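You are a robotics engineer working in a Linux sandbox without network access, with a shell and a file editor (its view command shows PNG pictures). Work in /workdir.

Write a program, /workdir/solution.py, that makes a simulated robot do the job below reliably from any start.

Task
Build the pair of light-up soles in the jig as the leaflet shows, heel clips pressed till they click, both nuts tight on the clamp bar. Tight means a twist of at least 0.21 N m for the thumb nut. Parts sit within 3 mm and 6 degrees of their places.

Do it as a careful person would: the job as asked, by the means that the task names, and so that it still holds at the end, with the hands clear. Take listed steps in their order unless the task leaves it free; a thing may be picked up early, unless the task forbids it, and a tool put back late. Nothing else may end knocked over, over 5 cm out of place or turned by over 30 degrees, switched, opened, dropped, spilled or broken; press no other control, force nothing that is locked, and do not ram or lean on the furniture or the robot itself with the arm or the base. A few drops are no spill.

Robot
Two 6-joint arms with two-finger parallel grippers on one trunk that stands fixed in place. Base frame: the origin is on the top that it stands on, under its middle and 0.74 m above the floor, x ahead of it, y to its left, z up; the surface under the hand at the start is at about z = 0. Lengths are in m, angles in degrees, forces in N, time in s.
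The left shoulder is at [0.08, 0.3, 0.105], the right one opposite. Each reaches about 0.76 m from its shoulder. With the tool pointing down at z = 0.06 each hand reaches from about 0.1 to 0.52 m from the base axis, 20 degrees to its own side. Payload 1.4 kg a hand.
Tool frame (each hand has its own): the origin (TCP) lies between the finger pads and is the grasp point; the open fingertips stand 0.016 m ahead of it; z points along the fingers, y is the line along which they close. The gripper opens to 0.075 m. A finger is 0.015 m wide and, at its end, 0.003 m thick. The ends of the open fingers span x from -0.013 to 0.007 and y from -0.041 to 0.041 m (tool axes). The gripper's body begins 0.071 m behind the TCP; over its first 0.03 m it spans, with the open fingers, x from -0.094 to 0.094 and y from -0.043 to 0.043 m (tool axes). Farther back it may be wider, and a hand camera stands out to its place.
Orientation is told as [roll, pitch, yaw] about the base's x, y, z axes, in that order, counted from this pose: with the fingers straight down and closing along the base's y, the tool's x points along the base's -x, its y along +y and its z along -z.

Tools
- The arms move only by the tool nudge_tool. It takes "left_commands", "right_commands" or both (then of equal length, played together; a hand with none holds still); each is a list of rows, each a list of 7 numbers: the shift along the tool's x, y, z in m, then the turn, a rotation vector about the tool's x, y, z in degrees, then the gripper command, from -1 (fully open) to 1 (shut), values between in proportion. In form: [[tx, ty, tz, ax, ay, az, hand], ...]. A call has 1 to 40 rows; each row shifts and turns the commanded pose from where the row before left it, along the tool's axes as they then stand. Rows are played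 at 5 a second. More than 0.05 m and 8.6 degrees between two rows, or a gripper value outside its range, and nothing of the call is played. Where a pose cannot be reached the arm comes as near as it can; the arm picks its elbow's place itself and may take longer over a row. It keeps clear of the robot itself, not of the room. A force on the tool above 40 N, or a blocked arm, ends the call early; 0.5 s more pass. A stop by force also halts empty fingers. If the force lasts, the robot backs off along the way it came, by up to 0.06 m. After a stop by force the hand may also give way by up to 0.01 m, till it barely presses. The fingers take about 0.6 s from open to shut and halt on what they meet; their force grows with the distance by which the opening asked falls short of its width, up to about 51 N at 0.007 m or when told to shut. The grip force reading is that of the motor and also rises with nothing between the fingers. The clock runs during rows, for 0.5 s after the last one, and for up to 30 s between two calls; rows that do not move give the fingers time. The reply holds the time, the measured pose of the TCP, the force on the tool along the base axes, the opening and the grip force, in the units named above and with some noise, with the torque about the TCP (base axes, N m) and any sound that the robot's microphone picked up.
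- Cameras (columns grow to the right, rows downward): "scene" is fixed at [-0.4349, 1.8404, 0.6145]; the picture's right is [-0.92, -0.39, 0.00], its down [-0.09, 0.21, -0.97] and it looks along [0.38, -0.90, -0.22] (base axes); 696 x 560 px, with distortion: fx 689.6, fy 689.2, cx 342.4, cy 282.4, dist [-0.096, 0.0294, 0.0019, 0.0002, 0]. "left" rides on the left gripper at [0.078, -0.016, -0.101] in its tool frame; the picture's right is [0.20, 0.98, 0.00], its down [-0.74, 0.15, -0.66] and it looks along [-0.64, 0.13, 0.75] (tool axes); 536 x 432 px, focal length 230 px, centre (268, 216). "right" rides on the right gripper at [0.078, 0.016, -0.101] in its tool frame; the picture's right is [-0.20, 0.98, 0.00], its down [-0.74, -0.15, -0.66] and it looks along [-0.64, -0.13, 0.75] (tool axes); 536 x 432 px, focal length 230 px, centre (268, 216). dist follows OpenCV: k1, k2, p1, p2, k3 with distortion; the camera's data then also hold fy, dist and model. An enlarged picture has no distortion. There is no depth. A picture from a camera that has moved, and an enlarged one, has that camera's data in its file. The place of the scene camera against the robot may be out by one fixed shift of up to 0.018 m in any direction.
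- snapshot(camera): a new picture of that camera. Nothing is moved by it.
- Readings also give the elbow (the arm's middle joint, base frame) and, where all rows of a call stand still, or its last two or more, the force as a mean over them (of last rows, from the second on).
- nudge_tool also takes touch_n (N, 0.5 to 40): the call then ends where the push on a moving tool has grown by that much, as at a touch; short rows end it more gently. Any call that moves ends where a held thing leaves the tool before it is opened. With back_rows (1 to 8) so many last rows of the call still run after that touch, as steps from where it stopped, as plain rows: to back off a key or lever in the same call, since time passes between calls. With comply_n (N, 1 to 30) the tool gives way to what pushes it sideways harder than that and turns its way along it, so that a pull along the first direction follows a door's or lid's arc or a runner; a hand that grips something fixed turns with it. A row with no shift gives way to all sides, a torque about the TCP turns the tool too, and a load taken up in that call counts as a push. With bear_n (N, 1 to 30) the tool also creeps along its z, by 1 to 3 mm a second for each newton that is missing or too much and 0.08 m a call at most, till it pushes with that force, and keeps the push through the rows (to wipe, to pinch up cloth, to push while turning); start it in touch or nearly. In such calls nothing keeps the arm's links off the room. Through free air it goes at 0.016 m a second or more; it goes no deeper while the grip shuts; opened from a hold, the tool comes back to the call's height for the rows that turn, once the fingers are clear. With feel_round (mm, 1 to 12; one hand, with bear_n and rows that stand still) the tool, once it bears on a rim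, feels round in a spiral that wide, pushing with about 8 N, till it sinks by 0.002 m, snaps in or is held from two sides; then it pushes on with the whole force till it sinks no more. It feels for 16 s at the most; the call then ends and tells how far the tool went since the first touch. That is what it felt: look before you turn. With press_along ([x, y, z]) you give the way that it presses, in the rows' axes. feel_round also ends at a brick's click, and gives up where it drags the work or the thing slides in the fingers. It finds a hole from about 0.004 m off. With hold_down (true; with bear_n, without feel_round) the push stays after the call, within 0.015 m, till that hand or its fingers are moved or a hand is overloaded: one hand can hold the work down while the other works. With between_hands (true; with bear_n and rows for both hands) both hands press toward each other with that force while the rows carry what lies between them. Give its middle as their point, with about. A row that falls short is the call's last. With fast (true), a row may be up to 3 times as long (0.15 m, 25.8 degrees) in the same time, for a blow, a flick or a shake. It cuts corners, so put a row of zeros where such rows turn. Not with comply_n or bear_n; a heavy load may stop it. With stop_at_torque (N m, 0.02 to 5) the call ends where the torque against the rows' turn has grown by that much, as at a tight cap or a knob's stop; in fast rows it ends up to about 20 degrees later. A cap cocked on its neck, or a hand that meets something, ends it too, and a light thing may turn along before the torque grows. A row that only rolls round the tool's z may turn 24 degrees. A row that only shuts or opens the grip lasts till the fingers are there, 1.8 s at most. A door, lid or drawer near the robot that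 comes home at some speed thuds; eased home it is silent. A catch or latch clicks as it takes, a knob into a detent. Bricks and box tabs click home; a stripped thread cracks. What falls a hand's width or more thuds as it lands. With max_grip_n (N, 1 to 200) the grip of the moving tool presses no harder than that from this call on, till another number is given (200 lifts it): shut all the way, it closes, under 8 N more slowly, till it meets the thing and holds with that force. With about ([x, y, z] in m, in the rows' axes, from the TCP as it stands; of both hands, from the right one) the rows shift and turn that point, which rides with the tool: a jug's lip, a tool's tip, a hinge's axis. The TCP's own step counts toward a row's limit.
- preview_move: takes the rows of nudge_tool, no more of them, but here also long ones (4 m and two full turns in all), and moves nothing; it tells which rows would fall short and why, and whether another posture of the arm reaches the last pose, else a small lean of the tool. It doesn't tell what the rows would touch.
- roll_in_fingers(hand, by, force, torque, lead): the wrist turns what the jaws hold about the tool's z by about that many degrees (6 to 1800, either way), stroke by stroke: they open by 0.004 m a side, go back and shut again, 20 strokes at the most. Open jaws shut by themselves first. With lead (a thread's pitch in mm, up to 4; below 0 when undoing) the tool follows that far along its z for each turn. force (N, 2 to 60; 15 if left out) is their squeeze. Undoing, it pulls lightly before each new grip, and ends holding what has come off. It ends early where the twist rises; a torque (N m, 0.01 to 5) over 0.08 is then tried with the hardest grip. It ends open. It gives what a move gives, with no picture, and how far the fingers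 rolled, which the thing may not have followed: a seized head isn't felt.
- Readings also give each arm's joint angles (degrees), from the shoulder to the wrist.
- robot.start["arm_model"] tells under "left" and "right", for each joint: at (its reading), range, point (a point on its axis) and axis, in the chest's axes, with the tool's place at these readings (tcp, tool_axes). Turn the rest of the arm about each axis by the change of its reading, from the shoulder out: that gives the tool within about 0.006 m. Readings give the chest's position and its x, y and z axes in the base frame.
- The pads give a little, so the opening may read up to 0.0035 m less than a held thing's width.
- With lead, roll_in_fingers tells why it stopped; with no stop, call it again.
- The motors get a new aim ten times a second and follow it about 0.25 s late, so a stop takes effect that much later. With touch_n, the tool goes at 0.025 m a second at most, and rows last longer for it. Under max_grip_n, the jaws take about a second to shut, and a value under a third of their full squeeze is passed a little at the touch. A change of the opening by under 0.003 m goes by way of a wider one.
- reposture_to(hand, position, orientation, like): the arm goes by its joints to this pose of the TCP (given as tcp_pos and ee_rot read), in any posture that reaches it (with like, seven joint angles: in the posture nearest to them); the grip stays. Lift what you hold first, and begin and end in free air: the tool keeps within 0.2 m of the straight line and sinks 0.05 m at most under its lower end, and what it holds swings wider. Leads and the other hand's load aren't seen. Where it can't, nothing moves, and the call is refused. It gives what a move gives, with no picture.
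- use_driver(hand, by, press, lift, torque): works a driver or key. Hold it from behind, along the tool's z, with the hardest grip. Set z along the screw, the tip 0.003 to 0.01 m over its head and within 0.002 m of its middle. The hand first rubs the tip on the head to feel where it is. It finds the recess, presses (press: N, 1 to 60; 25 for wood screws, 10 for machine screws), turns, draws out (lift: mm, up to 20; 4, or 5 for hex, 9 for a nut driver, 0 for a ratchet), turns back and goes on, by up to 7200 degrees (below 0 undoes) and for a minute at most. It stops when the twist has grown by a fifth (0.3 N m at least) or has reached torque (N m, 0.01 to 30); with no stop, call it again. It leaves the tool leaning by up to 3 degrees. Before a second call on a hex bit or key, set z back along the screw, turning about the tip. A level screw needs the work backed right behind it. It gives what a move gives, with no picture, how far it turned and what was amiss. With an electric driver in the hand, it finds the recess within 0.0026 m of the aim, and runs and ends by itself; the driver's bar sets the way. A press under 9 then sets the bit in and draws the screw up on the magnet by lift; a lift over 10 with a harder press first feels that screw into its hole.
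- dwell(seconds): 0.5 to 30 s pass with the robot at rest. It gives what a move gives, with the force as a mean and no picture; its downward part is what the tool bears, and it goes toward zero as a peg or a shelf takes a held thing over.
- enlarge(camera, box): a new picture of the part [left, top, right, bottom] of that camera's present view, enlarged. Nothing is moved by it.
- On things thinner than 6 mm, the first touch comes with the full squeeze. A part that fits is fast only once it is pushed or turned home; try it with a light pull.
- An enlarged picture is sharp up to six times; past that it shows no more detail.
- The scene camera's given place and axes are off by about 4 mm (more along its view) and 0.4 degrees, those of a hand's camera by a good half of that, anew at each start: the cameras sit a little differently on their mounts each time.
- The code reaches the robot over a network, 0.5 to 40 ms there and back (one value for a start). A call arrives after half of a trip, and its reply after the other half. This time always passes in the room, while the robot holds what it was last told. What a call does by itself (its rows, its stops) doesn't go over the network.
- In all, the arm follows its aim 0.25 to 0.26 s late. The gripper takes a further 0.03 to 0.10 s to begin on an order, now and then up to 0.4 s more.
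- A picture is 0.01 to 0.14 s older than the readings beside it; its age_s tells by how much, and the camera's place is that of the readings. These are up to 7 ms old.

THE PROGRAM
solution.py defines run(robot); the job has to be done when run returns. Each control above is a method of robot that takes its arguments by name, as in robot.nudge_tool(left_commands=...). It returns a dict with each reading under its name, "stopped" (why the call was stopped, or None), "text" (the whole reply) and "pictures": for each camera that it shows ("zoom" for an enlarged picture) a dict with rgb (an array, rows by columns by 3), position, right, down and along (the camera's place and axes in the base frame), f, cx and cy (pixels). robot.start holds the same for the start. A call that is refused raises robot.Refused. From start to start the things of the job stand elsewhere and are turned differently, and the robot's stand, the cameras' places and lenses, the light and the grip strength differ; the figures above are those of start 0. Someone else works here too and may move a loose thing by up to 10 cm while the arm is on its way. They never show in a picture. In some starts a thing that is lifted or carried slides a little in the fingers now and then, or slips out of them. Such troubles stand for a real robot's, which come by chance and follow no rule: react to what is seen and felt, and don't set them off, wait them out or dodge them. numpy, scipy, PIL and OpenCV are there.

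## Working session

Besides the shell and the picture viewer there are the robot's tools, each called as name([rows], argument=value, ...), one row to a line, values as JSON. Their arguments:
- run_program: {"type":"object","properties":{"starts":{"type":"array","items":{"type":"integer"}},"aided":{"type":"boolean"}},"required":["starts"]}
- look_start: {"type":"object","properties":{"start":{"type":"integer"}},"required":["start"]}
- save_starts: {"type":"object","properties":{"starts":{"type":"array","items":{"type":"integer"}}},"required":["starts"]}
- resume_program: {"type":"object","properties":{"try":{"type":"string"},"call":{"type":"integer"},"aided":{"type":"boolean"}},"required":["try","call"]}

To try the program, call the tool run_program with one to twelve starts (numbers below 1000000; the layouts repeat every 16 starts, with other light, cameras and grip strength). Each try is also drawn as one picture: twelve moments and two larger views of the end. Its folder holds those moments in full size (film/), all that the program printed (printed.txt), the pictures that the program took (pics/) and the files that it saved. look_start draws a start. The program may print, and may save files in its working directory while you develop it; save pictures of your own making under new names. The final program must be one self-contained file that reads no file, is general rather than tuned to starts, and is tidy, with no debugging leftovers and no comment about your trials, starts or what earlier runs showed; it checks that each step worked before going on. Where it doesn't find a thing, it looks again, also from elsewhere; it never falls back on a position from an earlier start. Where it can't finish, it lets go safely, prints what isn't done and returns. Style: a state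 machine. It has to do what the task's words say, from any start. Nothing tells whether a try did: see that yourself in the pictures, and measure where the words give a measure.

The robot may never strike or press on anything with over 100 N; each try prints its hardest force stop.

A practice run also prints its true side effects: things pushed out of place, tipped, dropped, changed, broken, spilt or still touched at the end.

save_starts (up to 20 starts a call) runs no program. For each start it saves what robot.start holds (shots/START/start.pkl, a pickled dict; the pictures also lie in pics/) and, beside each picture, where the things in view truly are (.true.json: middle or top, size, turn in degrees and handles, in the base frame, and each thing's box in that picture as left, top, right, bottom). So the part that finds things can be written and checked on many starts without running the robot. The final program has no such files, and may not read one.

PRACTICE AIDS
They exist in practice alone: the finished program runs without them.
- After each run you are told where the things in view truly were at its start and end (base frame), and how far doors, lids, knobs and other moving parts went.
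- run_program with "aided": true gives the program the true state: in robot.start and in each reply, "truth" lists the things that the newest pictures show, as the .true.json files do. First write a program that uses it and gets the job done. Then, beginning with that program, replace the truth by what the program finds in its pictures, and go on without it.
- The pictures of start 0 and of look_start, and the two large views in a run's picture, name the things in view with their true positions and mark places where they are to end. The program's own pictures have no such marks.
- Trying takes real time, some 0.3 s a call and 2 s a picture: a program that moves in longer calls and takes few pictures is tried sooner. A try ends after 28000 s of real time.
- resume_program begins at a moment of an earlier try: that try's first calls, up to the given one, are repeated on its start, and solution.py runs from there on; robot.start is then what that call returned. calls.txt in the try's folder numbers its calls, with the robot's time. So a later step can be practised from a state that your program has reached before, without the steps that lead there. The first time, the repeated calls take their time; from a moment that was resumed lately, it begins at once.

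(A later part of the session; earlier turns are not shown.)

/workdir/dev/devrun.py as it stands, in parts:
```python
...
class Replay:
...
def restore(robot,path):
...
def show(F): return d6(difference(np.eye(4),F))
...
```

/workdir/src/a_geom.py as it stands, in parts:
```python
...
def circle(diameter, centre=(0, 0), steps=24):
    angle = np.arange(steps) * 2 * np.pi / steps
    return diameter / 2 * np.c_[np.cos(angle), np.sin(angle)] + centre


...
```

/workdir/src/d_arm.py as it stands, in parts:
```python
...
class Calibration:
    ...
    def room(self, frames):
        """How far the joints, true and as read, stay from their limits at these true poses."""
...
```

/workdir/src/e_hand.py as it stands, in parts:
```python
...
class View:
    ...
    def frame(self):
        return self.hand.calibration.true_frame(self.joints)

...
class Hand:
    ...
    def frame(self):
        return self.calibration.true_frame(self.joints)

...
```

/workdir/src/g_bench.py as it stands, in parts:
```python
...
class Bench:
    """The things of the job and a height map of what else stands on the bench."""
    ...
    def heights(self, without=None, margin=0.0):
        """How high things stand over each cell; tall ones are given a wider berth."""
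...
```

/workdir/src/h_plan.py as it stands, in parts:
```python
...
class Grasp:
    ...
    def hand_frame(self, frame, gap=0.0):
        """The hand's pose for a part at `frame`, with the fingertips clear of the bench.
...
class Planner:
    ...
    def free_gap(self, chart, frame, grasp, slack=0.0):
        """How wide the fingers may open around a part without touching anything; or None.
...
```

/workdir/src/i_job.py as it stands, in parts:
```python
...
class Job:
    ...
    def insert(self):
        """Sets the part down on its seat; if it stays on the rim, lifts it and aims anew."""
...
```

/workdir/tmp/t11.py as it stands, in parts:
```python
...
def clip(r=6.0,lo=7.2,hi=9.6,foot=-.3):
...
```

run_program(starts=[109,110,111,113,114,116,117,118])

```text
start 109: the program ran to its end; ended at 1504 s after 944 calls; force stops 0; side effects: none; picture: runs/039_start109/film.png
truly, at the start (base frame, m): lilac outsole middle [0.255, -0.354, 0.006], turned -86.0 degrees; white midsole middle [0.233, 0.161, 0.012], turned -89.0 degrees; light module middle [0.434, 0.042, 0.006], turned 67.0 degrees; arch shank middle [0.437, -0.012, 0.006], turned -78.0 degrees; gel pad middle [0.385, 0.178, 0.006], turned -58.0 degrees; pink insole middle [0.247, 0.288, 0.02], turned -87.0 degrees; lilac outsole middle [0.255, 0.054, 0.006], turned -93.0 degrees; white midsole middle [0.233, -0.452, 0.012], turned -90.0 degrees; light module middle [0.485, -0.432, 0.006], turned -54.0 degrees; arch shank middle [0.428, -0.386, 0.006], turned -82.0 degrees; gel pad middle [0.353, -0.609, 0.006], turned -77.0 degrees; pink insole middle [0.16, -0.559, 0.02], turned -87.0 degrees; clamp bar middle [0.421, -0.217, 0.006], turned -92.0 degrees; heel clip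 middle [0.396, 0.318, 0.01], turned -121.0 degrees; thumb nut middle [0.468, 0.128, 0.008], turned -142.0 degrees; heel clip middle [0.49, -0.594, 0.01], turned 44.0 degrees
truly, at the end (base frame, m): lilac outsole middle [0.28, -0.096, 0.018], turned -89.0 degrees; white midsole middle [0.28, -0.096, 0.027], turned -89.0 degrees; pink insole middle [0.28, -0.098, 0.038], turned -89.0 degrees; lilac outsole middle [0.28, -0.205, 0.018], turned -90.0 degrees; white midsole middle [0.28, -0.205, 0.027], turned -90.0 degrees; pink insole middle [0.279, -0.205, 0.038], turned -90.0 degrees; clamp bar middle [0.315, -0.149, 0.046], turned -90.0 degrees; heel clip middle [0.213, -0.098, 0.038], turned -91.0 degrees; thumb nut middle [0.315, -0.028, 0.06], turned -164.0 degrees; heel clip middle [0.213, -0.204, 0.038], turned -91.0 degrees; thumb nut middle [0.315, -0.272, 0.06], turned -103.0 degrees; insole rest middle [0.16, -0.558, 0.009], turned -87.0 degrees; insole rest middle [0.247, 0.287, 0.009], turned -87.0 degrees
Both soles are built and clamped.

start 110: the program ran to its end; ended at 1400 s after 867 calls; force stops 0; side effects: none; picture: runs/039_start110/film.png
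truly, at the start (base frame, m): lilac outsole middle [0.255, -0.354, 0.006], turned -86.0 degrees; white midsole middle [0.529, 0.162, 0.012], turned 0.0 degrees; light module middle [0.423, 0.155, 0.006], turned -120.0 degrees; arch shank middle [0.428, 0.102, 0.006], turned -108.0 degrees; gel pad middle [0.4, 0.228, 0.006], turned 22.0 degrees; pink insole middle [0.224, 0.268, 0.02], turned -66.0 degrees; lilac outsole middle [0.273, 0.105, 0.006], turned 132.0 degrees; white midsole middle [0.254, -0.459, 0.012], turned -95.0 degrees; light module middle [0.478, -0.421, 0.006], turned -57.0 degrees; arch shank middle [0.419, -0.43, 0.006], turned -79.0 degrees; gel pad middle [0.406, -0.347, 0.006], turned -6.0 degrees; pink insole middle [0.249, -0.575, 0.02], turned -108.0 degrees; clamp bar middle [0.428, -0.136, 0.006], turned -87.0 degrees; heel clip middle [0.441, 0.295, 0.01], turned 8.0 degrees; heel clip middle [0.468, -0.561, 0.01], turned -103.0 degrees; thumb nut middle [0.442, -0.486, 0.008], turned 168.0 degrees
truly, at the end (base frame, m): lilac outsole middle [0.28, -0.096, 0.018], turned -89.0 degrees; white midsole middle [0.28, -0.095, 0.027], turned -89.0 degrees; pink insole middle [0.28, -0.096, 0.038], turned -89.0 degrees; lilac outsole middle [0.28, -0.205, 0.018], turned -90.0 degrees; white midsole middle [0.28, -0.205, 0.027], turned -90.0 degrees; pink insole middle [0.279, -0.206, 0.038], turned -91.0 degrees; clamp bar middle [0.314, -0.151, 0.046], turned -90.0 degrees; heel clip middle [0.213, -0.097, 0.038], turned -91.0 degrees; thumb nut middle [0.315, -0.028, 0.06], turned 47.0 degrees; heel clip middle [0.213, -0.204, 0.038], turned -90.0 degrees; thumb nut middle [0.315, -0.272, 0.06], turned 109.0 degrees; insole rest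 middle [0.25, -0.575, 0.009], turned -108.0 degrees; insole rest middle [0.224, 0.267, 0.009], turned -66.0 degrees
Both soles are built and clamped.

start 111: the program ran to its end; ended at 1483 s after 960 calls; force stops 0; side effects: none; picture: runs/039_start111/film.png
truly, at the start (base frame, m): lilac outsole middle [0.255, -0.354, 0.006], turned -86.0 degrees; white midsole middle [0.194, 0.171, 0.012], turned -95.0 degrees; light module middle [0.332, 0.219, 0.006], turned -146.0 degrees; arch shank middle [0.38, 0.1, 0.006], turned -66.0 degrees; gel pad middle [0.421, 0.166, 0.006], turned -107.0 degrees; pink insole middle [0.199, 0.272, 0.02], turned -89.0 degrees; lilac outsole middle [0.255, 0.054, 0.006], turned -93.0 degrees; white midsole middle [0.25, -0.457, 0.012], turned -88.0 degrees; light module middle [0.383, -0.347, 0.006], turned -94.0 degrees; arch shank middle [0.405, -0.459, 0.006], turned -103.0 degrees; gel pad middle [0.402, -0.536, 0.006], turned 152.0 degrees; pink insole middle [0.255, -0.556, 0.02], turned -90.0 degrees; clamp bar middle [0.449, -0.179, 0.006], turned -83.0 degrees; heel clip middle [0.389, 0.391, 0.01], turned 13.0 degrees; thumb nut middle [0.527, 0.3, 0.008], turned -91.0 degrees; heel clip middle [0.517, -0.476, 0.01], turned 89.0 degrees
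truly, at the end (base frame, m): lilac outsole middle [0.279, -0.096, 0.018], turned -89.0 degrees; white midsole middle [0.278, -0.095, 0.027], turned -89.0 degrees; pink insole middle [0.278, -0.096, 0.038], turned -89.0 degrees; lilac outsole middle [0.279, -0.205, 0.018], turned -90.0 degrees; white midsole middle [0.279, -0.205, 0.027], turned -90.0 degrees; pink insole middle [0.279, -0.205, 0.038], turned -90.0 degrees; clamp bar middle [0.315, -0.149, 0.046], turned -90.0 degrees; heel clip middle [0.212, -0.204, 0.038], turned -91.0 degrees; thumb nut middle [0.315, -0.028, 0.06], turned -118.0 degrees; heel clip middle [0.212, -0.097, 0.038], turned -91.0 degrees; thumb nut middle [0.315, -0.272, 0.06], turned -143.0 degrees; insole rest middle [0.255, -0.555, 0.009], turned -90.0 degrees; insole rest middle [0.199, 0.272, 0.009], turned -89.0 degrees
Both soles are built and clamped.

start 113: the program ran to its end; ended at 1342 s after 835 calls; force stops 0; side effects: none; picture: runs/039_start113/film.png
truly, at the start (base frame, m): lilac outsole middle [0.255, 0.046, 0.006], turned -86.0 degrees; white midsole middle [0.266, 0.561, 0.012], turned -86.0 degrees; arch shank middle [0.405, 0.551, 0.006], turned -102.0 degrees; gel pad middle [0.494, 0.755, 0.006], turned 21.0 degrees; pink insole middle [0.333, 0.658, 0.02], turned -87.0 degrees; lilac outsole middle [0.255, 0.454, 0.006], turned -93.0 degrees; white midsole middle [0.211, -0.061, 0.012], turned -99.0 degrees; light module middle [0.381, 0.077, 0.006], turned -158.0 degrees; arch shank middle [0.401, 0.005, 0.006], turned -85.0 degrees; gel pad middle [0.42, 0.135, 0.006], turned -165.0 degrees; pink insole middle [0.191, -0.189, 0.02], turned -70.0 degrees; clamp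 bar middle [0.479, 0.09, 0.006], turned 92.0 degrees; heel clip middle [0.547, 0.659, 0.01], turned -70.0 degrees; thumb nut middle [0.426, 0.412, 0.008], turned -33.0 degrees; heel clip middle [0.346, -0.25, 0.01], turned 1.0 degrees; insole rest middle [0.333, 0.657, 0.009], turned -87.0 degrees
truly, at the end (base frame, m): lilac outsole middle [0.28, 0.305, 0.018], turned -90.0 degrees; white midsole middle [0.28, 0.305, 0.027], turned -90.0 degrees; pink insole middle [0.281, 0.305, 0.038], turned -91.0 degrees; lilac outsole middle [0.279, 0.196, 0.018], turned -90.0 degrees; white midsole middle [0.279, 0.197, 0.027], turned -90.0 degrees; pink insole middle [0.278, 0.196, 0.038], turned -91.0 degrees; clamp bar middle [0.315, 0.251, 0.046], turned 90.0 degrees; heel clip middle [0.214, 0.305, 0.038], turned -89.0 degrees; thumb nut middle [0.315, 0.372, 0.06], turned -75.0 degrees; heel clip middle [0.212, 0.197, 0.038], turned -90.0 degrees; thumb nut middle [0.315, 0.128, 0.06], turned -66.0 degrees; insole rest middle [0.333, 0.657, 0.009], turned -87.0 degrees; insole rest middle [0.19, -0.188, 0.009], turned -70.0 degrees
fit: the left arm was stopped: stopped in row 2 (left hand): the held thing left the tool; the commanded pose is now the measured one
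fit: the left arm was stopped: stopped in row 1 (left hand): the held thing left the tool; the commanded pose is now the measured one
Both soles are built and clamped.

start 114: the program ran to its end; ended at 1314 s after 808 calls; force stops 0; side effects: none; picture: runs/039_start114/film.png
truly, at the start (base frame, m): lilac outsole middle [0.255, 0.046, 0.006], turned -86.0 degrees; white midsole middle [0.236, 0.552, 0.012], turned -88.0 degrees; light module middle [0.488, 0.491, 0.006], turned 179.0 degrees; arch shank middle [0.47, 0.405, 0.006], turned -60.0 degrees; gel pad middle [0.344, 0.657, 0.006], turned 131.0 degrees; pink insole middle [0.181, 0.69, 0.02], turned -88.0 degrees; lilac outsole middle [0.264, 0.461, 0.006], turned -89.0 degrees; white midsole middle [0.246, -0.055, 0.012], turned -87.0 degrees; light module middle [0.453, 0.0, 0.006], turned -117.0 degrees; arch shank middle [0.375, -0.039, 0.006], turned -103.0 degrees; gel pad middle [0.493, -0.069, 0.006], turned 123.0 degrees; pink insole middle [0.197, -0.16, 0.02], turned -81.0 degrees; clamp bar middle [0.448, 0.226, 0.006], turned -87.0 degrees; heel clip middle [0.339, 0.762, 0.01], turned 12.0 degrees; thumb nut middle [0.55, 0.526, 0.008], turned -130.0 degrees; heel clip middle [0.381, -0.209, 0.01], turned 79.0 degrees
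truly, at the end (base frame, m): lilac outsole middle [0.28, 0.305, 0.018], turned -91.0 degrees; white midsole middle [0.279, 0.304, 0.027], turned -91.0 degrees; pink insole middle [0.28, 0.303, 0.038], turned -91.0 degrees; lilac outsole middle [0.28, 0.196, 0.018], turned -90.0 degrees; white midsole middle [0.279, 0.196, 0.027], turned -90.0 degrees; pink insole middle [0.279, 0.197, 0.038], turned -90.0 degrees; clamp bar middle [0.315, 0.25, 0.046], turned 90.0 degrees; heel clip middle [0.213, 0.305, 0.038], turned -90.0 degrees; thumb nut middle [0.315, 0.372, 0.06], turned 167.0 degrees; heel clip middle [0.213, 0.196, 0.038], turned -89.0 degrees; thumb nut middle [0.315, 0.128, 0.06], turned -107.0 degrees; insole rest middle [0.181, 0.69, 0.009], turned -88.0 degrees; insole rest middle [0.197, -0.159, 0.009], turned -81.0 degrees
grip: the fingers did not get down beside the heel clip
Both soles are built and clamped.

start 116: the program ran to its end; ended at 2457 s after 1481 calls; force stops 0; side effects: none; picture: runs/039_start116/film.png
truly, at the start (base frame, m): lilac outsole middle [0.255, -0.354, 0.006], turned -86.0 degrees; white midsole middle [0.245, 0.157, 0.012], turned -93.0 degrees; light module middle [0.449, 0.162, 0.006], turned -165.0 degrees; arch shank middle [0.429, 0.112, 0.006], turned -89.0 degrees; gel pad middle [0.441, 0.044, 0.006], turned 60.0 degrees; pink insole middle [0.213, 0.27, 0.02], turned -84.0 degrees; lilac outsole middle [0.255, 0.054, 0.006], turned -93.0 degrees; white midsole middle [0.262, -0.458, 0.012], turned -84.0 degrees; light module middle [0.491, -0.431, 0.006], turned -22.0 degrees; arch shank middle [0.428, -0.344, 0.006], turned -88.0 degrees; gel pad middle [0.412, -0.659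, 0.006], turned 107.0 degrees; pink insole middle [0.278, -0.56, 0.02], turned -86.0 degrees; clamp bar middle [0.45, -0.161, 0.006], turned -87.0 degrees; heel clip middle [0.506, 0.319, 0.01], turned 121.0 degrees; thumb nut middle [0.521, 0.238, 0.008], turned -100.0 degrees; heel clip middle [0.476, -0.558, 0.01], turned -63.0 degrees
truly, at the end (base frame, m): lilac outsole middle [0.279, -0.096, 0.018], turned -90.0 degrees; white midsole middle [0.278, -0.096, 0.027], turned -90.0 degrees; pink insole middle [0.278, -0.097, 0.038], turned -90.0 degrees; lilac outsole middle [0.279, -0.204, 0.018], turned -90.0 degrees; white midsole middle [0.279, -0.204, 0.027], turned -90.0 degrees; pink insole middle [0.279, -0.204, 0.038], turned -90.0 degrees; clamp bar middle [0.315, -0.149, 0.046], turned -90.0 degrees; heel clip middle [0.212, -0.096, 0.038], turned -90.0 degrees; thumb nut middle [0.584, 0.237, 0.014], turned -13.0 degrees; heel clip middle [0.213, -0.203, 0.038], turned -91.0 degrees; thumb nut middle [0.315, -0.028, 0.06], turned -177.0 degrees; insole rest middle [0.278, -0.56, 0.009], turned -86.0 degrees; insole rest middle [0.213, 0.269, 0.009], turned -84.0 degrees
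insert: the insole does not go in
ferry: the left arm was stopped: stopped in row 9 (left hand): the held thing left the tool; the commanded pose is now the measured one
choose: no hand can take the thumb nut from where it lies
choose: no hand can take the thumb nut from where it lies
choose: no hand can take the thumb nut from where it lies
choose: no hand can take the thumb nut from where it lies
choose: no hand can take the thumb nut from where it lies
choose: no hand can take the thumb nut from where it lies
choose: no hand can take the thumb nut from where it lies
search: the thumb nut is nowhere to be seen
choose: no hand can take the thumb nut from where it lies
Not done: right thumb nut

start 117: the program ran to its end; ended at 1535 s after 949 calls; force stops 0; side effects: none; picture: runs/039_start117/film.png
truly, at the start (base frame, m): lilac outsole middle [0.255, 0.046, 0.006], turned -86.0 degrees; white midsole middle [0.244, 0.561, 0.012], turned -92.0 degrees; light module middle [0.58, 0.493, 0.006], turned 19.0 degrees; arch shank middle [0.345, 0.478, 0.006], turned -81.0 degrees; gel pad middle [0.473, 0.492, 0.006], turned -4.0 degrees; pink insole middle [0.134, 0.681, 0.02], turned -65.0 degrees; lilac outsole middle [0.215, 0.463, 0.006], turned -90.0 degrees; white midsole middle [0.268, -0.06, 0.012], turned -91.0 degrees; light module middle [0.46, -0.105, 0.006], turned -164.0 degrees; arch shank middle [0.415, 0.002, 0.006], turned -109.0 degrees; gel pad middle [0.298, -0.189, 0.006], turned 92.0 degrees; pink insole middle [0.169, -0.182, 0.02], turned -73.0 degrees; clamp bar middle [0.428, 0.303, 0.006], turned -82.0 degrees; heel clip middle [0.536, 0.661, 0.01], turned -98.0 degrees; thumb nut middle [0.399, 0.65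, 0.008], turned -80.0 degrees; heel clip middle [0.382, -0.158, 0.01], turned -161.0 degrees
truly, at the end (base frame, m): lilac outsole middle [0.279, 0.304, 0.018], turned -90.0 degrees; white midsole middle [0.279, 0.304, 0.027], turned -90.0 degrees; pink insole middle [0.28, 0.303, 0.038], turned -89.0 degrees; lilac outsole middle [0.279, 0.196, 0.018], turned -90.0 degrees; white midsole middle [0.279, 0.196, 0.027], turned -90.0 degrees; pink insole middle [0.278, 0.196, 0.038], turned -90.0 degrees; clamp bar middle [0.315, 0.249, 0.046], turned 90.0 degrees; heel clip middle [0.213, 0.303, 0.038], turned -89.0 degrees; thumb nut middle [0.315, 0.372, 0.06], turned 9.0 degrees; heel clip middle [0.212, 0.197, 0.038], turned -89.0 degrees; thumb nut middle [0.315, 0.128, 0.06], turned 25.0 degrees; insole rest middle [0.135, 0.681, 0.009], turned -65.0 degrees; insole rest middle [0.169, -0.181, 0.009], turned -73.0 degrees
snap: the heel clip does not click; it may be upside down
grip: the fingers missed the thumb nut
Both soles are built and clamped.

start 118: the program ran to its end; ended at 1202 s after 723 calls; force stops 0; side effects: none; picture: runs/039_start118/film.png
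truly, at the start (base frame, m): lilac outsole middle [0.215, 0.045, 0.006], turned -90.0 degrees; white midsole middle [0.24, 0.543, 0.012], turned 86.0 degrees; light module middle [0.565, 0.498, 0.006], turned 148.0 degrees; arch shank middle [0.368, 0.502, 0.006], turned -54.0 degrees; gel pad middle [0.231, 0.77, 0.006], turned 17.0 degrees; pink insole middle [0.267, 0.658, 0.02], turned -89.0 degrees; lilac outsole middle [0.15, 0.433, 0.006], turned 81.0 degrees; white midsole middle [0.17, -0.046, 0.012], turned -91.0 degrees; light module middle [0.447, -0.067, 0.006], turned 89.0 degrees; arch shank middle [0.368, 0.028, 0.006], turned -64.0 degrees; gel pad middle [0.373, -0.234, 0.006], turned 9.0 degrees; pink insole middle [0.248, -0.201, 0.02], turned -87.0 degrees; clamp bar middle [0.438, 0.269, 0.006], turned -89.0 degrees; heel clip middle [0.506, 0.672, 0.01], turned -73.0 degrees; thumb nut middle [0.441, 0.455, 0.008], turned 45.0 degrees; heel clip middle [0.46, -0.2, 0.01], turned -152.0 degrees
truly, at the end (base frame, m): lilac outsole middle [0.28, 0.305, 0.018], turned -89.0 degrees; white midsole middle [0.28, 0.305, 0.027], turned -90.0 degrees; light module middle [0.225, 0.305, 0.029], turned -90.0 degrees; arch shank middle [0.368, 0.502, 0.006], turned -54.0 degrees; gel pad middle [0.231, 0.77, 0.006], turned 17.0 degrees; pink insole middle [0.267, 0.658, 0.02], turned -89.0 degrees; lilac outsole middle [0.279, 0.196, 0.018], turned -90.0 degrees; white midsole middle [0.279, 0.196, 0.027], turned -90.0 degrees; light module middle [0.224, 0.197, 0.029], turned 88.0 degrees; arch shank middle [0.368, 0.028, 0.006], turned -64.0 degrees; gel pad middle [0.373, -0.234, 0.006], turned 9.0 degrees; pink insole middle [0.248, -0.201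, 0.02], turned -87.0 degrees; clamp bar middle [0.438, 0.269, 0.006], turned -89.0 degrees; heel clip middle [0.506, 0.672, 0.01], turned -73.0 degrees; thumb nut middle [0.441, 0.455, 0.008], turned 45.0 degrees; heel clip middle [0.46, -0.2, 0.01], turned -152.0 degrees
let_go: the left arm was stopped: stopped in row 1 (left hand): the held thing left the tool; the commanded pose is now the measured one
grip: the fingers missed the light module
grip: the fingers missed the light module
search: the light module is nowhere to be seen
grip: the fingers missed the light module
choose: no hand can take the light module from where it lies
search: the light module is nowhere to be seen
Not done: right light module, left gel pad, right gel pad, left arch shank, right arch shank, left heel clip, right heel clip, left insole, right insole, clamp bar, left thumb nut, right thumb nut
```

```bash
cd /workdir; c(){ sed -E 's/ +/ /g' | cut -c1-${1:-190}; }; echo 118; grep -B14 -A14 '^!! let_go' runs/039_start118/log.txt | c; echo 116; grep -B12 -A22 '^!! ferry' runs/039_start116/log.txt | c 220;  grep -E '^== ' runs/039_start116/log.txt | tail -32 | c 60 | tr '\n' ' '
```

```text
118
 [324] load n=1 sup 1.00 seen 0 step [-0.07 -0.09 0.07 0.09 0.32 -0.15] 
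 [324] gauge jig z1.5 sup 0.95 seen 0 step [-0.06 -0.91 0.02 -0.03 0.02 -0.14]
 [324] gauge midsole z0.4 sup 0.93 seen 0 step [-0.01 -0.15 0.06 -0.02 -0.01 -0.2 ]
 -> rel [-0.61 -0.47 17.2 0.01 -0.05 0.38]
== insert ('light module', -1) [324] t=525 
 [325] l {'heed': 0} rel [ 0.12 0.42 14.16 0.13 0.4 -0.13] F [ 0.1 -0.3 -0.1] T 0.0 gap 26.8 
 [326] l {'heed': 0} rel [-0.89 0.79 14.25 0.13 0.02 -0.02] F [-0.4 -0.5 0.1] T -0.03 gap 26.8 
 [327] l {'heed': 0} rel [-0.57 0.49 13.98 0.12 -0.07 0.08] F [ 1. 0.2 -0.4] T 0.01 gap 26.8 
 [328] l {'heed': 0} rel [ 1.21 -0.97 13.98 -0.17 -0.27 0.08] F [0.6 0.7 0.9] T -0.02 gap 26.8 
 [329] l {'heed': 0} rel [-0.2 0.25 13.96 -0.17 0.21 0.07] F [0.2 0.4 0.2] T -0.02 gap 26.8 
 [329] settled [-0.2 0.26 -0.03 -0.17 0.21 0.07]
 [330] l {'bear_n': 4} rel [-0.56 1.25 7.64 0.12 0.2 -0.02] F [0.8 0.9 4.2] T -0.02 gap 0.2 
== let_go ('light module', -1) [330] t=535 
 [331] l {'bear_n': 7} rel [-1.72 1.84 8.49 0.12 0.4 0.07] F [ 0. -0.1 -0.3] T -0.01 gap 0.2 stopped in row 1 (left hand): the held thing left the tool; the commanded pose is now the measure
!! let_go: the left arm was stopped: stopped in row 1 (left hand): the held thing left the tool; the commanded pose is now the measured one
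== recover ('light module', -1) [331] t=536 
== choose ('light module', -1) [333] t=540 
== search ('light module', -1) [333] t=540 
== choose ('light module', -1) [335] t=543 
== approach ('light module', -1) [337] t=543 0 left [ 300. 52. -105.] thing [237.91 193.86 23.64 -1.81 21.08 -2.18] grasp [ 0. 0. 5.5 0. 0. 10. ] gap 48.1
 [340] spot n=16 sup 0.81 seen 0 step [ 4.65 -4.08 -23.9 -6.49 -0.71 -1.51] 
== grip ('light module', -1) [340] t=556 
 [342] l {'heed': 0} at [240.81 193.34 45.54 1.91 8.06 10.44] F [ 0.6 -0.4 -0.6] T -0.03 gap 47.5 
 [343] l {'heed': 0} at [241.85 193.5 45.75 2.17 8.29 10.51] F [-0.3 1.7 0.5] T -0.01 gap 47.5 
 [343] settled [ 0.06 -1.07 0.12 0.15 0.12 -0.01]
 [345] l {'heed': 0} at [241.73 193.74 37.24 0.83 7.13 10.64] F [ 1.8 1.5 14.6] T 0.09 gap 47.6 
 [346] l {'heed': 0} at [241.73 193.56 37.13 0.97 7.54 10.61] F [ 3.6 2.7 19. ] T 0.14 gap 47.6 
 [347] l {'heed': 0} at [240.05 194.11 35.93 1.33 7.79 10.68] F [ 3.6 3.2 25.1] T 0.15 gap 47.4 
 [347] settled [ 0.87 -0.85 8.1 -0.63 -0.46 0.21]
116
== approach ('thumb nut', 1) [888] t=1341 0 left [284. 52. 0.] thing [524.48 240.21 0. 0. 0. 1.19] grasp [ 0. 0. 5.5 -0. -0. -100. ] gap 47.1
 [892] spot n=1 sup 0.99 seen 0 step [ 0.83 -0.38 0.8 -0.12 -0.15 -0.57] 
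== grip ('thumb nut', 1) [892] t=1358 
 [893] settled [-0.3 -0.19 0.69 0.05 -0.03 -0.15]
 [895] l {'heed': 0} at [525.08 239.13 3.9 0.12 -0.07 -99.19] F [-0.3 0.8 0.6] T -0.04 gap 47.5 
 [896] l {'heed': 0} at [526.05 238.62 7.29 0.12 -0.07 -99.19] F [ 0.3 0.2 -0.2] T -0.02 gap 47.5 
 [897] l {'heed': 0} at [524.01 240.25 2.96 -0.09 0.19 -99.18] F [ 0.8 -0.6 -0.2] T -0.02 gap 47.5 
 [898] l {'heed': 0} at [524.57 240.13 4.91 0.13 -0.07 -99.29] F [-0.1 0.7 0.8] T -0.01 gap 47.5 
 [898] settled [-0.65 0.61 -0.59 0.03 -0.13 0.05]
 [899] l {'max_grip_n': 200} at [524.79 239.2 5.59 -0.24 0.05 -99.59] F [ 0.6 -0.7 0.8] T 0.05 gap 28.1 
== ferry ('thumb nut', 1) [900] t=1370 
 [901] l {} at [454.82 140.41 54.72 -0.02 -0.69 -99.92] F [-0.1 0.1 0.2] T -0.01 gap 0.0 stopped in row 9 (left hand): the held thing left the tool; the commanded pose is now the measured onestopped in row 9 (left hand):
!! ferry: the left arm was stopped: stopped in row 9 (left hand): the held thing left the tool; the commanded pose is now the measured one
== recover ('thumb nut', 1) [901] t=1373 
== choose ('thumb nut', 1) [903] t=1377 
== search ('thumb nut', 1) [903] t=1377 
== choose ('thumb nut', 1) [905] t=1381 
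!! choose: no hand can take the thumb nut from where it lies
== recover ('thumb nut', 1) [905] t=1381 
== choose ('thumb nut', 1) [905] t=1381 
== search ('thumb nut', 1) [905] t=1381 
== choose ('thumb nut', 1) [907] t=1387 
!! choose: no hand can take the thumb nut from where it lies
== recover ('thumb nut', 1) [907] t=1387 
== choose ('thumb nut', 1) [907] t=1387 
== search ('thumb nut', 1) [907] t=1387 
== choose ('thumb nut', 1) [1034] t=1590 
== approach ('thumb nut', 1) [1034] t=1590 0 right final thing [ 395.5 -455.16 0. 0. 0. -0.5 ] grasp [ 0. 0. 5.5 0. 0. 40. ] gap 47.1
 [1037] spot n=1 sup 0.97 seen 0 step [-0.07 -0.51 0.53 -0.22 -0.15 0.38] 
== grip ('thumb nut', 1) [1037] t=1625 
 [1038] settled [ 0.69 0.12 1.63 0.04 -0.35 -0.16]
 [1040] r {'heed': 0} at [ 395.52 -456.18 4.45 0.03 0.12 39.86] F [-0.4 0.6 0.2] T -0.02 gap 47.5 
 [1041] r {'heed': 0} at [ 395.82 -455.37 4.36 0.02 0.13 39.96] F [ 0.1 -0.4 1.4] T -0.02 gap 47.5 
 [1042] r {'heed': 0} at [ 395.49 -455.57 4.64 0.08 0.26 39.96] F [-0.7 -0.1 0. ] T -0.02 gap 47.5 
 [1042] settled [-0.08 -0.07 -0.86 -0.01 0.26 0.12]
== tighten ('thumb nut', 1) [1115] t=1784  == check ('thumb nut', 1) [1139] t=1815  == choose ('thumb nut', -1) [1141] t=1815  == recover ('thumb nut', -1) [1141] t=1815  == choose ('thumb nut', -1) [1141] t=1815  == search ('thumb nut', -1) [1141] t=1815  == choose ('thumb nut', -1) [1268] t=2024  == recover ('thumb nut', -1) [1268] t=2024  == choose ('thumb nut', -1) [1268] t=2024  == search ('thumb nut', -1) [1268] t=2024  == choose ('thumb nut', -1) [1270] t=2060  == recover ('thumb nut', -1) [1270] t=2060  == choose ('thumb nut', -1) [1270] t=2060  == search ('thumb nut', -1) [1270] t=2060  == choose ('thumb nut', -1) [1338] t=2158  == recover ('thumb nut', -1) [1338] t=2158  == choose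 ('thumb nut', -1) [1338] t=2158  == search ('thumb nut', -1) [1338] t=2158  == choose ('thumb nut', -1) [1348] t=2208  == recover ('thumb nut', -1) [1348] t=2208  == choose ('thumb nut', -1) [1348] t=2208  == search ('thumb nut', -1) [1348] t=2208  == recover ('thumb nut', -1) [1475] t=2408  == choose ('thumb nut', -1) [1475] t=2408  == search ('thumb nut', -1) [1475] t=2408  == choose ('thumb nut', -1) [1478] t=2447  == recover ('thumb nut', -1) [1478] t=2447  == choose ('thumb nut', -1) [1478] t=2447  == search ('thumb nut', -1) [1478] t=2447  == choose ('thumb nut', -1) [1480] t=2450  == give_up ('thumb nut', -1) [1480] t=2450  == finish ('thumb nut', -1) [1480] t=2450  
```

```bash
cd /workdir && c(){ sed -E 's/ +/ /g' | cut -c1-${1:-190}; }; echo 117; grep -B32 -A60 '^!! snap' runs/039_start117/log.txt | grep -v 'heed\|gauge' | c; echo; python3 dev/st.py 039_start116 insole;  python3 dev/st.py 039_start117 clip
```

```text
117
 [423] l {'max_grip_n': 200} at [533.29 683.01 11.34 20.61 -32.14 63.63] F [ 0. -0.6 1.3] T 0.01 gap 4.9 
== ferry ('heel clip', 1) [424] t=655 
 [427] l {'bear_n': 3} at [302.67 63.92 12.01 -10.36 -35.31 -30.93] F [0.1 1.2 1.1] T 0.01 gap 4.8 
 [428] l {'bear_n': 3} at [304.89 61.09 11.66 -10.64 -35.75 -30.87] F [-0.7 -0.2 1.7] T 0.0 gap 4.8 
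== choose ('heel clip', 1) [431] t=671 
== approach ('heel clip', 1) [431] t=671 0 left final thing [ 284.81 49.24 0. -0. -0. -105.09] grasp [12. 0. 7. 0. 0. 0.] gap 75.0
 [434] spot n=1 sup 0.96 seen 0 step [-0.42 -0.12 -0.91 -0.26 -0.23 -5.19] 
== grip ('heel clip', 1) [434] t=676 
 [436] settled [-0.27 1.15 -0.31 0.15 0.24 -0.2 ]
 [437] settled [-0. 0.42 0.46 -0.04 -0. -0.2 ]
 [438] l {'max_grip_n': 200} at [ 281.05 38.68 6.6 -0.07 0.22 -110.33] F [ 0.8 -0.4 1.9] T 0.0 gap 65.3 
== fit ('heel clip', 1) [439] t=684 
 [442] load n=8 sup 0.92 seen 0 step [-0.91 -0.07 -0.84 -0.28 -0.37 -0.08] 
 -> rel [-2.08 0.22 33.67 -0.72 0.1 -0.37]
 [445] load n=1 sup 0.93 seen 0 step [ 0.01 -0.02 -0.11 -0.12 0.03 -0.07] 
 -> rel [ 0.12 0.02 13.83 0.08 -0.24 0.11]
== insert ('heel clip', 1) [445] t=693 
 [446] settled [ 0.24 -0.07 -0.14 0.07 -0.14 0.01]
 [447] l {'bear_n': 4} rel [ 1.19 -0.45 7.04 -0.02 -0.34 0.01] F [2.1 0.2 4.9] T -0.01 gap 65.3 
 [448] l {'bear_n': 4} rel [-3.01 1.11 0.02 0.18 0.16 -0.09] F [0.1 0.1 4.5] T -0.05 gap 65.3 
 [449] l {'bear_n': 4} rel [-2.95 1.09 -0.08 0.17 0.26 0.01] F [0.1 0. 4.7] T -0.02 gap 65.3 
== snap ('heel clip', 1) [449] t=700 
 [450] l {'bear_n': 8} rel [-2.85 0.96 -0.38 0.07 0.26 0.01] F [ 0.5 -0.1 7.6] T -0.01 gap 65.3 
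 [451] l {'bear_n': 13} rel [-2.86 0.56 -0.38 0.08 0.06 -0.09] F [ 0.1 0.8 13.5] T -0.01 gap 65.3 
 [452] l {'bear_n': 18} rel [-2.98 0.54 -0.57 -0.01 -0.14 -0.09] F [ 1.7 1. 17.4] T 0.0 gap 65.3 
 [453] l {'bear_n': 24} rel [-3.02 0.41 -0.88 -0.02 -0.04 0.01] F [ 0. 0.2 22.4] T -0.02 gap 65.3 
!! snap: the heel clip does not click; it may be upside down
== recover ('heel clip', 1) [453] t=706 
== ferry ('heel clip', 1) [455] t=710 
 [458] l {'bear_n': 3} at [286.44 40.05 6.37 0.07 -0.06 -89.61] F [-0.6 -0.9 5. ] T -0.02 gap 65.3 
== choose ('heel clip', 1) [461] t=721 
== approach ('heel clip', 1) [461] t=721 on its head left [ 284. 36. -135.] thing [286.27 52.67 0. 0. 0. -89.63] grasp [11.68 -0. 5.4 0. 0. 0. ] gap 75.0
 [464] spot n=10 sup 0.91 seen 0 step [ 0.43 1.14 -0.54 -0.16 0.07 1.05] 
== grip ('heel clip', 1) [464] t=724 
 [466] settled [ 0.21 -0.29 0.18 -0.03 -0.06 0.06]
 [467] settled [ 0.23 -0.06 0.38 -0.04 -0.06 0.26]
 [468] l {'max_grip_n': 200} at [288.03 40.82 4.99 0.02 -0.07 -88.41] F [-0.6 -1.1 -0.1] T 0.0 gap 64.9 
== ferry ('heel clip', 1) [469] t=732 
 [472] l {'bear_n': 3} at [ 275.45 27.98 4.65 0.12 -0.26 -135.05] F [ 0.2 -0.5 3.7] T 0.02 gap 64.9 
== choose ('heel clip', 1) [475] t=742 
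== approach ('heel clip', 1) [475] t=742 on its head left [ 284. 36. -150.] thing [ 283.57 36.05 0. -0. -0. -135.21] grasp [ 9.57 -0. 6.01 0. 32. 0. ] gap 75.0
 [478] spot n=12 sup 0.88 seen 0 step [ 0. 0.03 -0.41 -2.74 -2.61 -0.07] 
== grip ('heel clip', 1) [478] t=745 
 [479] settled [-0.64 0.18 -0.52 0.05 -0.24 -0.1 ]
 [481] settled [ 0.07 0.39 -0.45 0.04 0.1 -0.06]
 [482] l {'max_grip_n': 200} at [ 279.13 30.45 4.32 35.9 16.27 -130.77] F [-0.1 -1.5 1.7] T 0.0 gap 65.3 
== ferry ('heel clip', 1) [483] t=754 
 [486] l {'bear_n': 3} at [286.19 35.8 33.66 11.92 -44.64 27.79] F [-0.5 -1.1 2.5] T -0.02 gap 65.3 
== choose ('heel clip', 1) [489] t=768 
== search ('heel clip', 1) [489] t=768 
== choose ('heel clip', 1) [491] t=773 
== approach ('heel clip', 1) [491] t=773 on its back left [ 284. 36. -150.] thing [273. 30.57 0. 0. 0. 29.3 ] grasp [ 2.22 0. 29. -49.61 0. 173.03] gap 75.0
 [494] spot n=1 sup 0.99 seen 0 step [-1.31 2.26 1.1 0.53 -0.14 -0.15] 
== grip ('heel clip', 1) [494] t=782 
 [497] settled [ 0.81 0.32 -0.2 0.02 -0.07 -0.13]
 [499] settled [ 0.01 -0.06 0.39 -0.12 0.01 -0.19]
 [500] l {'max_grip_n': 200} at [ 272.78 33.12 28.74 42.03 11.14 -145.7 ] F [-0.2 0. 0.8] T 0.0 gap 65.8 
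== ferry ('heel clip', 1) [501] t=793 
 [504] l {'bear_n': 3} at [271.11 27.31 15.06 11.95 -44.77 27.63] F [-1. 0.1 2.4] T 0.03 gap 65.8 
== choose ('heel clip', 1) [507] t=808 
== search ('heel clip', 1) [507] t=808 
== choose ('heel clip', 1) [509] t=813 
== approach ('heel clip', 1) [509] t=813 0 left final thing [ 275.5 30.6 0. -0. -0. -145.74] grasp [12. 0. 7. 0. 0. 0.] gap 75.0
 [512] spot n=1 sup 0.97 seen 0 step [ 2.21 -0.74 -1.01 -0.22 -0.41 -0.29] 
== grip ('heel clip', 1) [512] t=821 
 [515] settled [-0.59 0.31 -1.31 0.07 0.11 -0.08]
 [517] settled [ 0.23 0.64 -0.84 0.01 -0.3 0.04]
 [518] l {'max_grip_n': 200} at [ 264.06 23.96 6.16 0.25 -0.15 -145.85] F [0.2 0.6 1.1] T -0.01 gap 65.4 
== fit ('heel clip', 1) [519] t=832 
 [522] load n=1 sup 0.92 seen 0 step [-1.22 -0.06 -0.65 -0.25 -0.64 0.26] 
 -> rel [-1.06 -1.29 33.07 0.33 -0.58 -1. ]
 [525] load n=8 sup 0.91 seen 0 step [-0. -0.04 -0.03 -0.14 -0. -0.21] 
 -> rel [-0.49 0.41 14.45 -0.04 0.17 -0.23]
== insert ('heel clip', 1) [525] t=842 

# insole
   116@616 0.5 | end 0.5 0.2 0.4 | ld 0.97 | z-0.6 t0.8 firm 1.00 d1.0
   116@644 3.0>2.8 / 3.1>3.1 / 3.1>3.1 / 4.0>2.9 / 4.4>4.5 / 3.7>3.2 / 3.5>3.4 / 3.2>3.2 / 3.5>3.5 / 3.4>3.5 | end -0.8 -0.0 3.5 | ld 0.91
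   116@768 1.4 | end -0.0 0.4 1.4 | ld 0.92 | z1.1 t0.7 firm 0.97 d0.7
# heel clip
   117@439 7.0>-0.1 | end -3.0 0.4 -0.9 | ld 0.92
   117@519 2.0,0.2 | end 0.7 -0.1 -0.1 | ld 0.91 | z0.4 t0.2 firm 0.94 d0.1
   117@562 1.8,-0.8 | end 0.6 -0.1 -1.2 | ld 0.85 | z-1.1 t0.5 firm 0.92 d0.2
```

```bash
cd /workdir && for f in runs/03[2-9]*/log.txt runs/0[23][0-9]*/log.txt; do echo $f; done | sort -u | while read f; do awk -v f=$f '/^== /{st=$2" "$3" "$4} /left the tool/ && /^   \[/{print substr(f,6,13), st, $0}' $f; done | sed -E 's/ +/ /g; s/F \[.*gap/gap/; s/the held.*//; s/\(.. *hand\)//' | cut -c1-150 | tail -50; cat tmp/t8.py
```

```text
027_start56/l fit ('outsole', 1) [158] r {} rel [ -40.17 -568.51 0.4 0.96 0.29 15.08] gap 0.0 stopped in row 1 (right hand): 
027_start56/l screw ('thumb nut', [1045] r {'fast': True, 'stop_at_torque': 0.12} at [319.85 -19.02 60.08 1.61 -3.33 84.49] gap 21.5 stopped in row 5 
027_start56/l tighten ('thumb nut', [1085] r {'max_grip_n': 200} at [315.77 -9.78 58.93 3.22 -4.81 100.23] gap 0.1 stopped in row 3 (right hand): 
027_start56/l tighten ('thumb nut', [1111] r {'max_grip_n': 200} at [301.74 -17.13 57.38 5.17 -2.2 137.65] gap 0.0 stopped in row 3 (right hand): 
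027_start57/l fit ('insole', 1) [915] r {} rel [13.2 99.23 55.03 -0.13 -0.18 0.54] gap 0.0 stopped in row 8 (right hand): 
027_start59/l fit ('outsole', 1) [121] l {} rel [ -93.44 -254.65 5.12 0.2 0.19 -3.16] gap 0.0 stopped in row 1 (left hand): 
027_start59/l tighten ('thumb nut', [998] l {'max_grip_n': 200} at [361.41 441.64 58.31 2.55 -3.83 72.27] gap 0.0 stopped in row 3 (left hand): 
027_start59/l tighten ('thumb nut', [1331] l {'max_grip_n': 200} at [376.39 186.74 57.54 0.64 -4.55 30.44] gap 0.0 stopped in row 3 (left hand): 
027_start59/l tighten ('thumb nut', [1381] l {'max_grip_n': 200} at [376.14 185.86 59.14 1.01 -4.65 28.75] gap 0.0 stopped in row 3 (left hand): 
027_start60/l tighten ('thumb nut', [1023] r {'max_grip_n': 200} at [351.76 0.35 58.92 1.77 -4.16 80.82] gap 0.0 stopped in row 3 (right hand): 
027_start60/l tighten ('thumb nut', [1052] r {'max_grip_n': 200} at [335.81 -1.81 58.7 3.8 -2.62 123.67] gap 0.0 stopped in row 3 (right hand): 
027_start60/l tighten ('thumb nut', [1107] r {'max_grip_n': 200} at [336.71 -1.68 60.95 3.78 -2.87 116.45] gap 0.0 stopped in row 3 (right hand): 
027_start60/l tighten ('thumb nut', [1156] r {'max_grip_n': 200} at [337.62 -1.07 58.69 3.37 -3.36 120.66] gap 0.0 stopped in row 1 (right hand): 
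027_start60/l tighten ('thumb nut', [1209] r {'max_grip_n': 200} at [338.79 -1.28 58.59 2.84 -2.85 115.31] gap 0.1 stopped in row 3 (right hand): 
027_start60/l tighten ('thumb nut', [1261] r {'max_grip_n': 200} at [339.21 -0.92 60.39 3.26 -2.92 113.28] gap 0.0 stopped in row 3 (right hand): 
027_start60/l tighten ('thumb nut', [1314] r {'max_grip_n': 200} at [340.24 -0.64 61.26 3.65 -3.2 108.45] gap 0.0 stopped in row 3 (right hand): 
027_start60/l tighten ('thumb nut', [1363] r {'max_grip_n': 200} at [340.03 -0.59 59.51 3.06 -3.43 111.77] gap 0.0 stopped in row 3 (right hand): 
027_start60/l tighten ('thumb nut', [1417] r {'max_grip_n': 200} at [340.89 -0.77 61.79 2.33 -2.94 106.53] gap 0.1 stopped in row 3 (right hand): 
027_start61/l fit ('clamp bar', [943] r {} rel [ -69.79 -103.09 -16.3 0.35 0.08 -1.94] gap 0.0 stopped in row 2 (right hand): 
027_start61/l tighten ('thumb nut', [1178] r {'max_grip_n': 200} at [309.74 -7.23 59.41 3.96 -2.69 110.46] gap 0.3 stopped in row 3 (right hand): 
027_start62/l fit ('thumb nut', [834] r {} rel [-57.17 102.51 -34.34 0.1 0.13 80.45] gap 0.3 stopped in row 1 (right hand): 
027_start62/l fit ('thumb nut', [853] r {} rel [-10.82 47.33 22.11 0.19 0.04 30.04] gap 0.0 stopped in row 11 (right hand): 
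027_start63/l tighten ('thumb nut', [1220] r {'max_grip_n': 200} at [ 342.72 -256.63 60.93 2.48 -5.44 60.69] gap 0.1 stopped in row 3 (right hand): 
027_start63/l tighten ('thumb nut', [1269] r {'max_grip_n': 200} at [ 344. -257.55 59.3 1.81 -5.5 62.34] gap 0.1 stopped in row 3 (right hand): 
027_start63/l tighten ('thumb nut', [1351] r {'max_grip_n': 200} at [ 332.37 -254.76 59.7 3.18 -4.53 82.27] gap 0.0 stopped in row 3 (right hand): 
028_start64/l insert ('thumb nut', [576] r {'bear_n': 4} rel [-5.43 6.73 15.49 -5.21 -1.65 -0.32] gap 0.1 stopped in row 29 (right hand): 
030_start68/l ferry ('arch shank', [405] l {'bear_n': 3} at [252.68 35.4 11.95 -0.28 -0.06 -0.06] gap 0.0 stopped in row 2 (left hand): 
030_start69/l fit ('outsole', 1) [119] l {} rel [-1.15 -0.55 39.57 -0.06 0.44 0.13] gap 0.1 stopped in row 18 (left hand): 
030_start69/l ferry ('insole', -1) [580] r {} at [221.84 -79.9 66.59 0.27 -0.08 1.74] gap 0.1 stopped in row 8 (right hand): 
030_start72/l fit ('outsole', 1) [156] r {} rel [ 111.5 -385.74 39.09 0.27 0.53 -91.26] gap 0.1 stopped in row 13 (right hand): 
031_start79/l ferry ('gel pad', [387] l {} at [302.29 51.81 25.67 -0.42 -0.35 15.12] gap 0.0 stopped in row 27 (left hand): 
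033_start80/l ferry ('thumb nut', [817] l {} at [349.24 48.18 24.19 -0.26 -0.22 9.91] gap 0.0 stopped in row 14 (left hand): 
033_start86/l fit ('outsole', 1) [119] l {} rel [ -66.66 -258.36 6.1 0.19 0.18 -0.87] gap 0.1 stopped in row 2 (left hand): 
033_start86/l ferry ('gel pad', [338] l {} at [300.51 52.55 13.5 -2.2 -16.56 -15.1 ] gap 0.0 stopped in row 6 (left hand): 
034_start88/l ferry ('arch shank', [450] l {} at [283.96 36.35 23.66 0.07 -0.11 -14.68] gap 0.0 stopped in row 1 (left hand): 
034_start93/l fit ('outsole', 1) [119] r {} rel [ 3.59 -206.26 75.71 -0.17 0.04 3.02] gap 0.2 stopped in row 8 (right hand): 
034_start93/l fit ('outsole', -1) [160] r {} rel [ 0.22 0.39 16.65 -0.37 0.14 0.03] gap 0.0 stopped in row 8 (right hand): 
034_start93/l ferry ('heel clip', [493] l {} at [ 288.99 33.36 33.16 0.12 -0.4 -164.7 ] gap 0.0 stopped in row 9 (left hand): 
035_start96/l ferry ('light module', [408] r {} at [352.2 49.29 24.81 3.04 9.64 -29.87] gap 0.1 stopped in row 4 (right hand): 
036_start96/l ferry ('gel pad', [499] r {} at [344.37 51.98 22.11 -2.05 -7.98 -30.11] gap 0.0 stopped in row 32 (right hand): 
036_start99/l fit ('arch shank', [650] r {} rel [ 100.64 -211.38 40.19 0.02 0.33 9.69] gap 0.0 stopped in row 9 (right hand): 
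037_start101/ fit ('insole', 1) [523] l {} rel [-62.81 311.94 54.4 -0.98 0.68 20.15] gap 0.2 stopped in row 9 (left hand): 
037_start101/ fit ('clamp bar', [646] l {} rel [ -54.05 111.08 -27.24 -0.12 -1.25 -172.04] gap 0.0 stopped in row 1 (left hand): 
037_start102/ fit ('insole', -1) [621] l {} rel [ 14.06 -66.2 52.33 0.51 0.12 0.06] gap 0.0 stopped in row 9 (left hand): 
037_start106/ fit ('heel clip', [525] r {} rel [ 55.84 105.58 40.31 0.19 -2.53 80.07] gap 0.0 stopped in row 9 (right hand): 
038_start115/ ferry ('arch shank', [449] r {} at [251.11 37.37 23.24 0.26 -45.9 0.32] gap 0.0 stopped in row 38 (right hand): 
039_start113/ fit ('clamp bar', [594] l {} rel [-159.77 -161.02 -27.63 0.61 -0.2 1.41] gap 0.1 stopped in row 2 (left hand): 
039_start113/ fit ('thumb nut', [736] l {} rel [-204.95 -9.01 -33.13 -0.08 -0.28 -110.61] gap 0.0 stopped in row 1 (left hand): 
039_start116/ ferry ('thumb nut', [901] l {} at [454.82 140.41 54.72 -0.02 -0.69 -99.92] gap 0.0 stopped in row 9 (left hand): 
039_start118/ let_go ('light module', [331] l {'bear_n': 7} rel [-1.72 1.84 8.49 0.12 0.4 0.07] gap 0.2 stopped in row 1 (left hand): 
import sys; sys.path.insert(0,'/workdir/dev')
from jobrun import *
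Hand.clears_itself=lambda h,f: np.linalg.norm((f@[0,0,.13,1])[:2]-h.foot[:2])>.16
wrapf(base,'recognise',lambda r,v,name,c,l,lev,*a,**k:print('  rec',JOB[0].robot.n,mm(c),lev,r and (r[0].form,round(r[1].support,2),show(v.frame@r[2]))))
import devrun
rs=devrun.restore
def restore2(*a):
    r,j=rs(*a);j.misses=[];j.bench.leaflet=(j.bench.fixed>0)&(j.bench.fixed!=np.float32(.05))&(j.bench.fixed!=np.float32(.015));return r,j
import jobrun;jobrun.restore=restore2
j=offline(sys.argv[1],sys.argv[2],until=lambda j:j.state=='approach')
m=j.move
if m: print(j.robot.n,show(m.thing.frame),m.thing.lies_level,m.hand.name,show(m.grasp.frame),show(m.grip_frame),m.gap,m.slack,show(m.goal))
```

```bash
cd /workdir && cat > tmp/u1.py <<'E'
import sys;sys.path.insert(0,'/workdir/dev')
from jobrun import *
os.chdir('/workdir/tmp/off')
run='039_start116'
r,j=restore(Replay(run,905),f'/workdir/runs/{run}/ck_905_choose.pkl')
t=[t for t in j.bench.things if t.name=='thumb nut']
for x in t: print(x.form,show(x.frame),x.merit,x.lies_level)
print([ (h.name,h.foot) for h in j.hands],j.main.name)
t=[x for x in t if x.shape.tipped][0]
chart=j.bench.heights(without=t);h=j.hands[0]
G=GRASPS[t.name,t.form];fr=np.array([g.hand_frame(t.frame) for g in G]);room=j.planner.room(h,fr)
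for g,r_ in zip(G,room):
    if g.landing is g: print(show(g.frame)[3:],round(r_/DEG,1),j.planner.free_gap(chart,t.frame,g,0),j.planner.free_gap(chart,t.frame,g,.009))
im=(np.clip(chart/0.12,0,1)*255).astype('u1');im=cv2.cvtColor(im,cv2.COLOR_GRAY2BGR)
c=((t.frame[:2,3]-Bench.CORNER)/Bench.CELL).astype(int);cv2.circle(im,(c[1],c[0]),5,(0,0,255))
cv2.imwrite('/workdir/tmp/a.png',cv2.resize(im[::-1,::-1],None,fx=1.6,fy=1.6))
E
python3 tmp/u1.py
```

```text
0 [ 395.5  -455.16    0.      0.      0.     -0.5 ] 1.0 True
on its rim [587.1  238.59   0.     0.     0.    78.7 ] 0.882267227893365 True
[('left', array([0.054, 0.302, 0.   ])), ('right', array([ 0.06, -0.3 ,  0.  ]))] right
[ 0. 32.  0.] -180.0 None None
[ 0. 24.  0.] -180.0 None None
[ 0. 16.  0.] -180.0 0.047056276321411135 0.047056276321411135
[0. 8. 0.] -180.0 0.047056276321411135 0.047056276321411135
[0. 0. 0.] -180.0 0.047056276321411135 0.047056276321411135
[ 0. -8.  0.] -180.0 0.047056276321411135 0.047056276321411135
[  0. -16.   0.] -180.0 None None
[  0. -24.   0.] -180.0 None None
[  0. -32.   0.] -180.0 None None
[  0. -40.   0.] -180.0 None None
[  0. -48.   0.] -180.0 None None
[-49.61   0.   173.03] -180.0 None None
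[-37.42   0.   176.07] -180.0 None None
[-25.05   0.   178.25] -180.0 None None
[-12.56   0.   179.56] -180.0 0.047056276321411135 0.047056276321411135
[  0.   0. 180.] -180.0 0.047056276321411135 0.047056276321411135
[ 12.56  -0.   179.56] -180.0 0.047056276321411135 0.047056276321411135
[ 25.05  -0.   178.25] -180.0 0.047056276321411135 0.047056276321411135
[ 37.42  -0.   176.07] -180.0 0.047056276321411135 0.047056276321411135
[ 49.61  -0.   173.03] -180.0 None None
[ 61.56  -0.   169.14] -180.0 None None
[ 73.21  -0.   164.44] -180.0 None None
```

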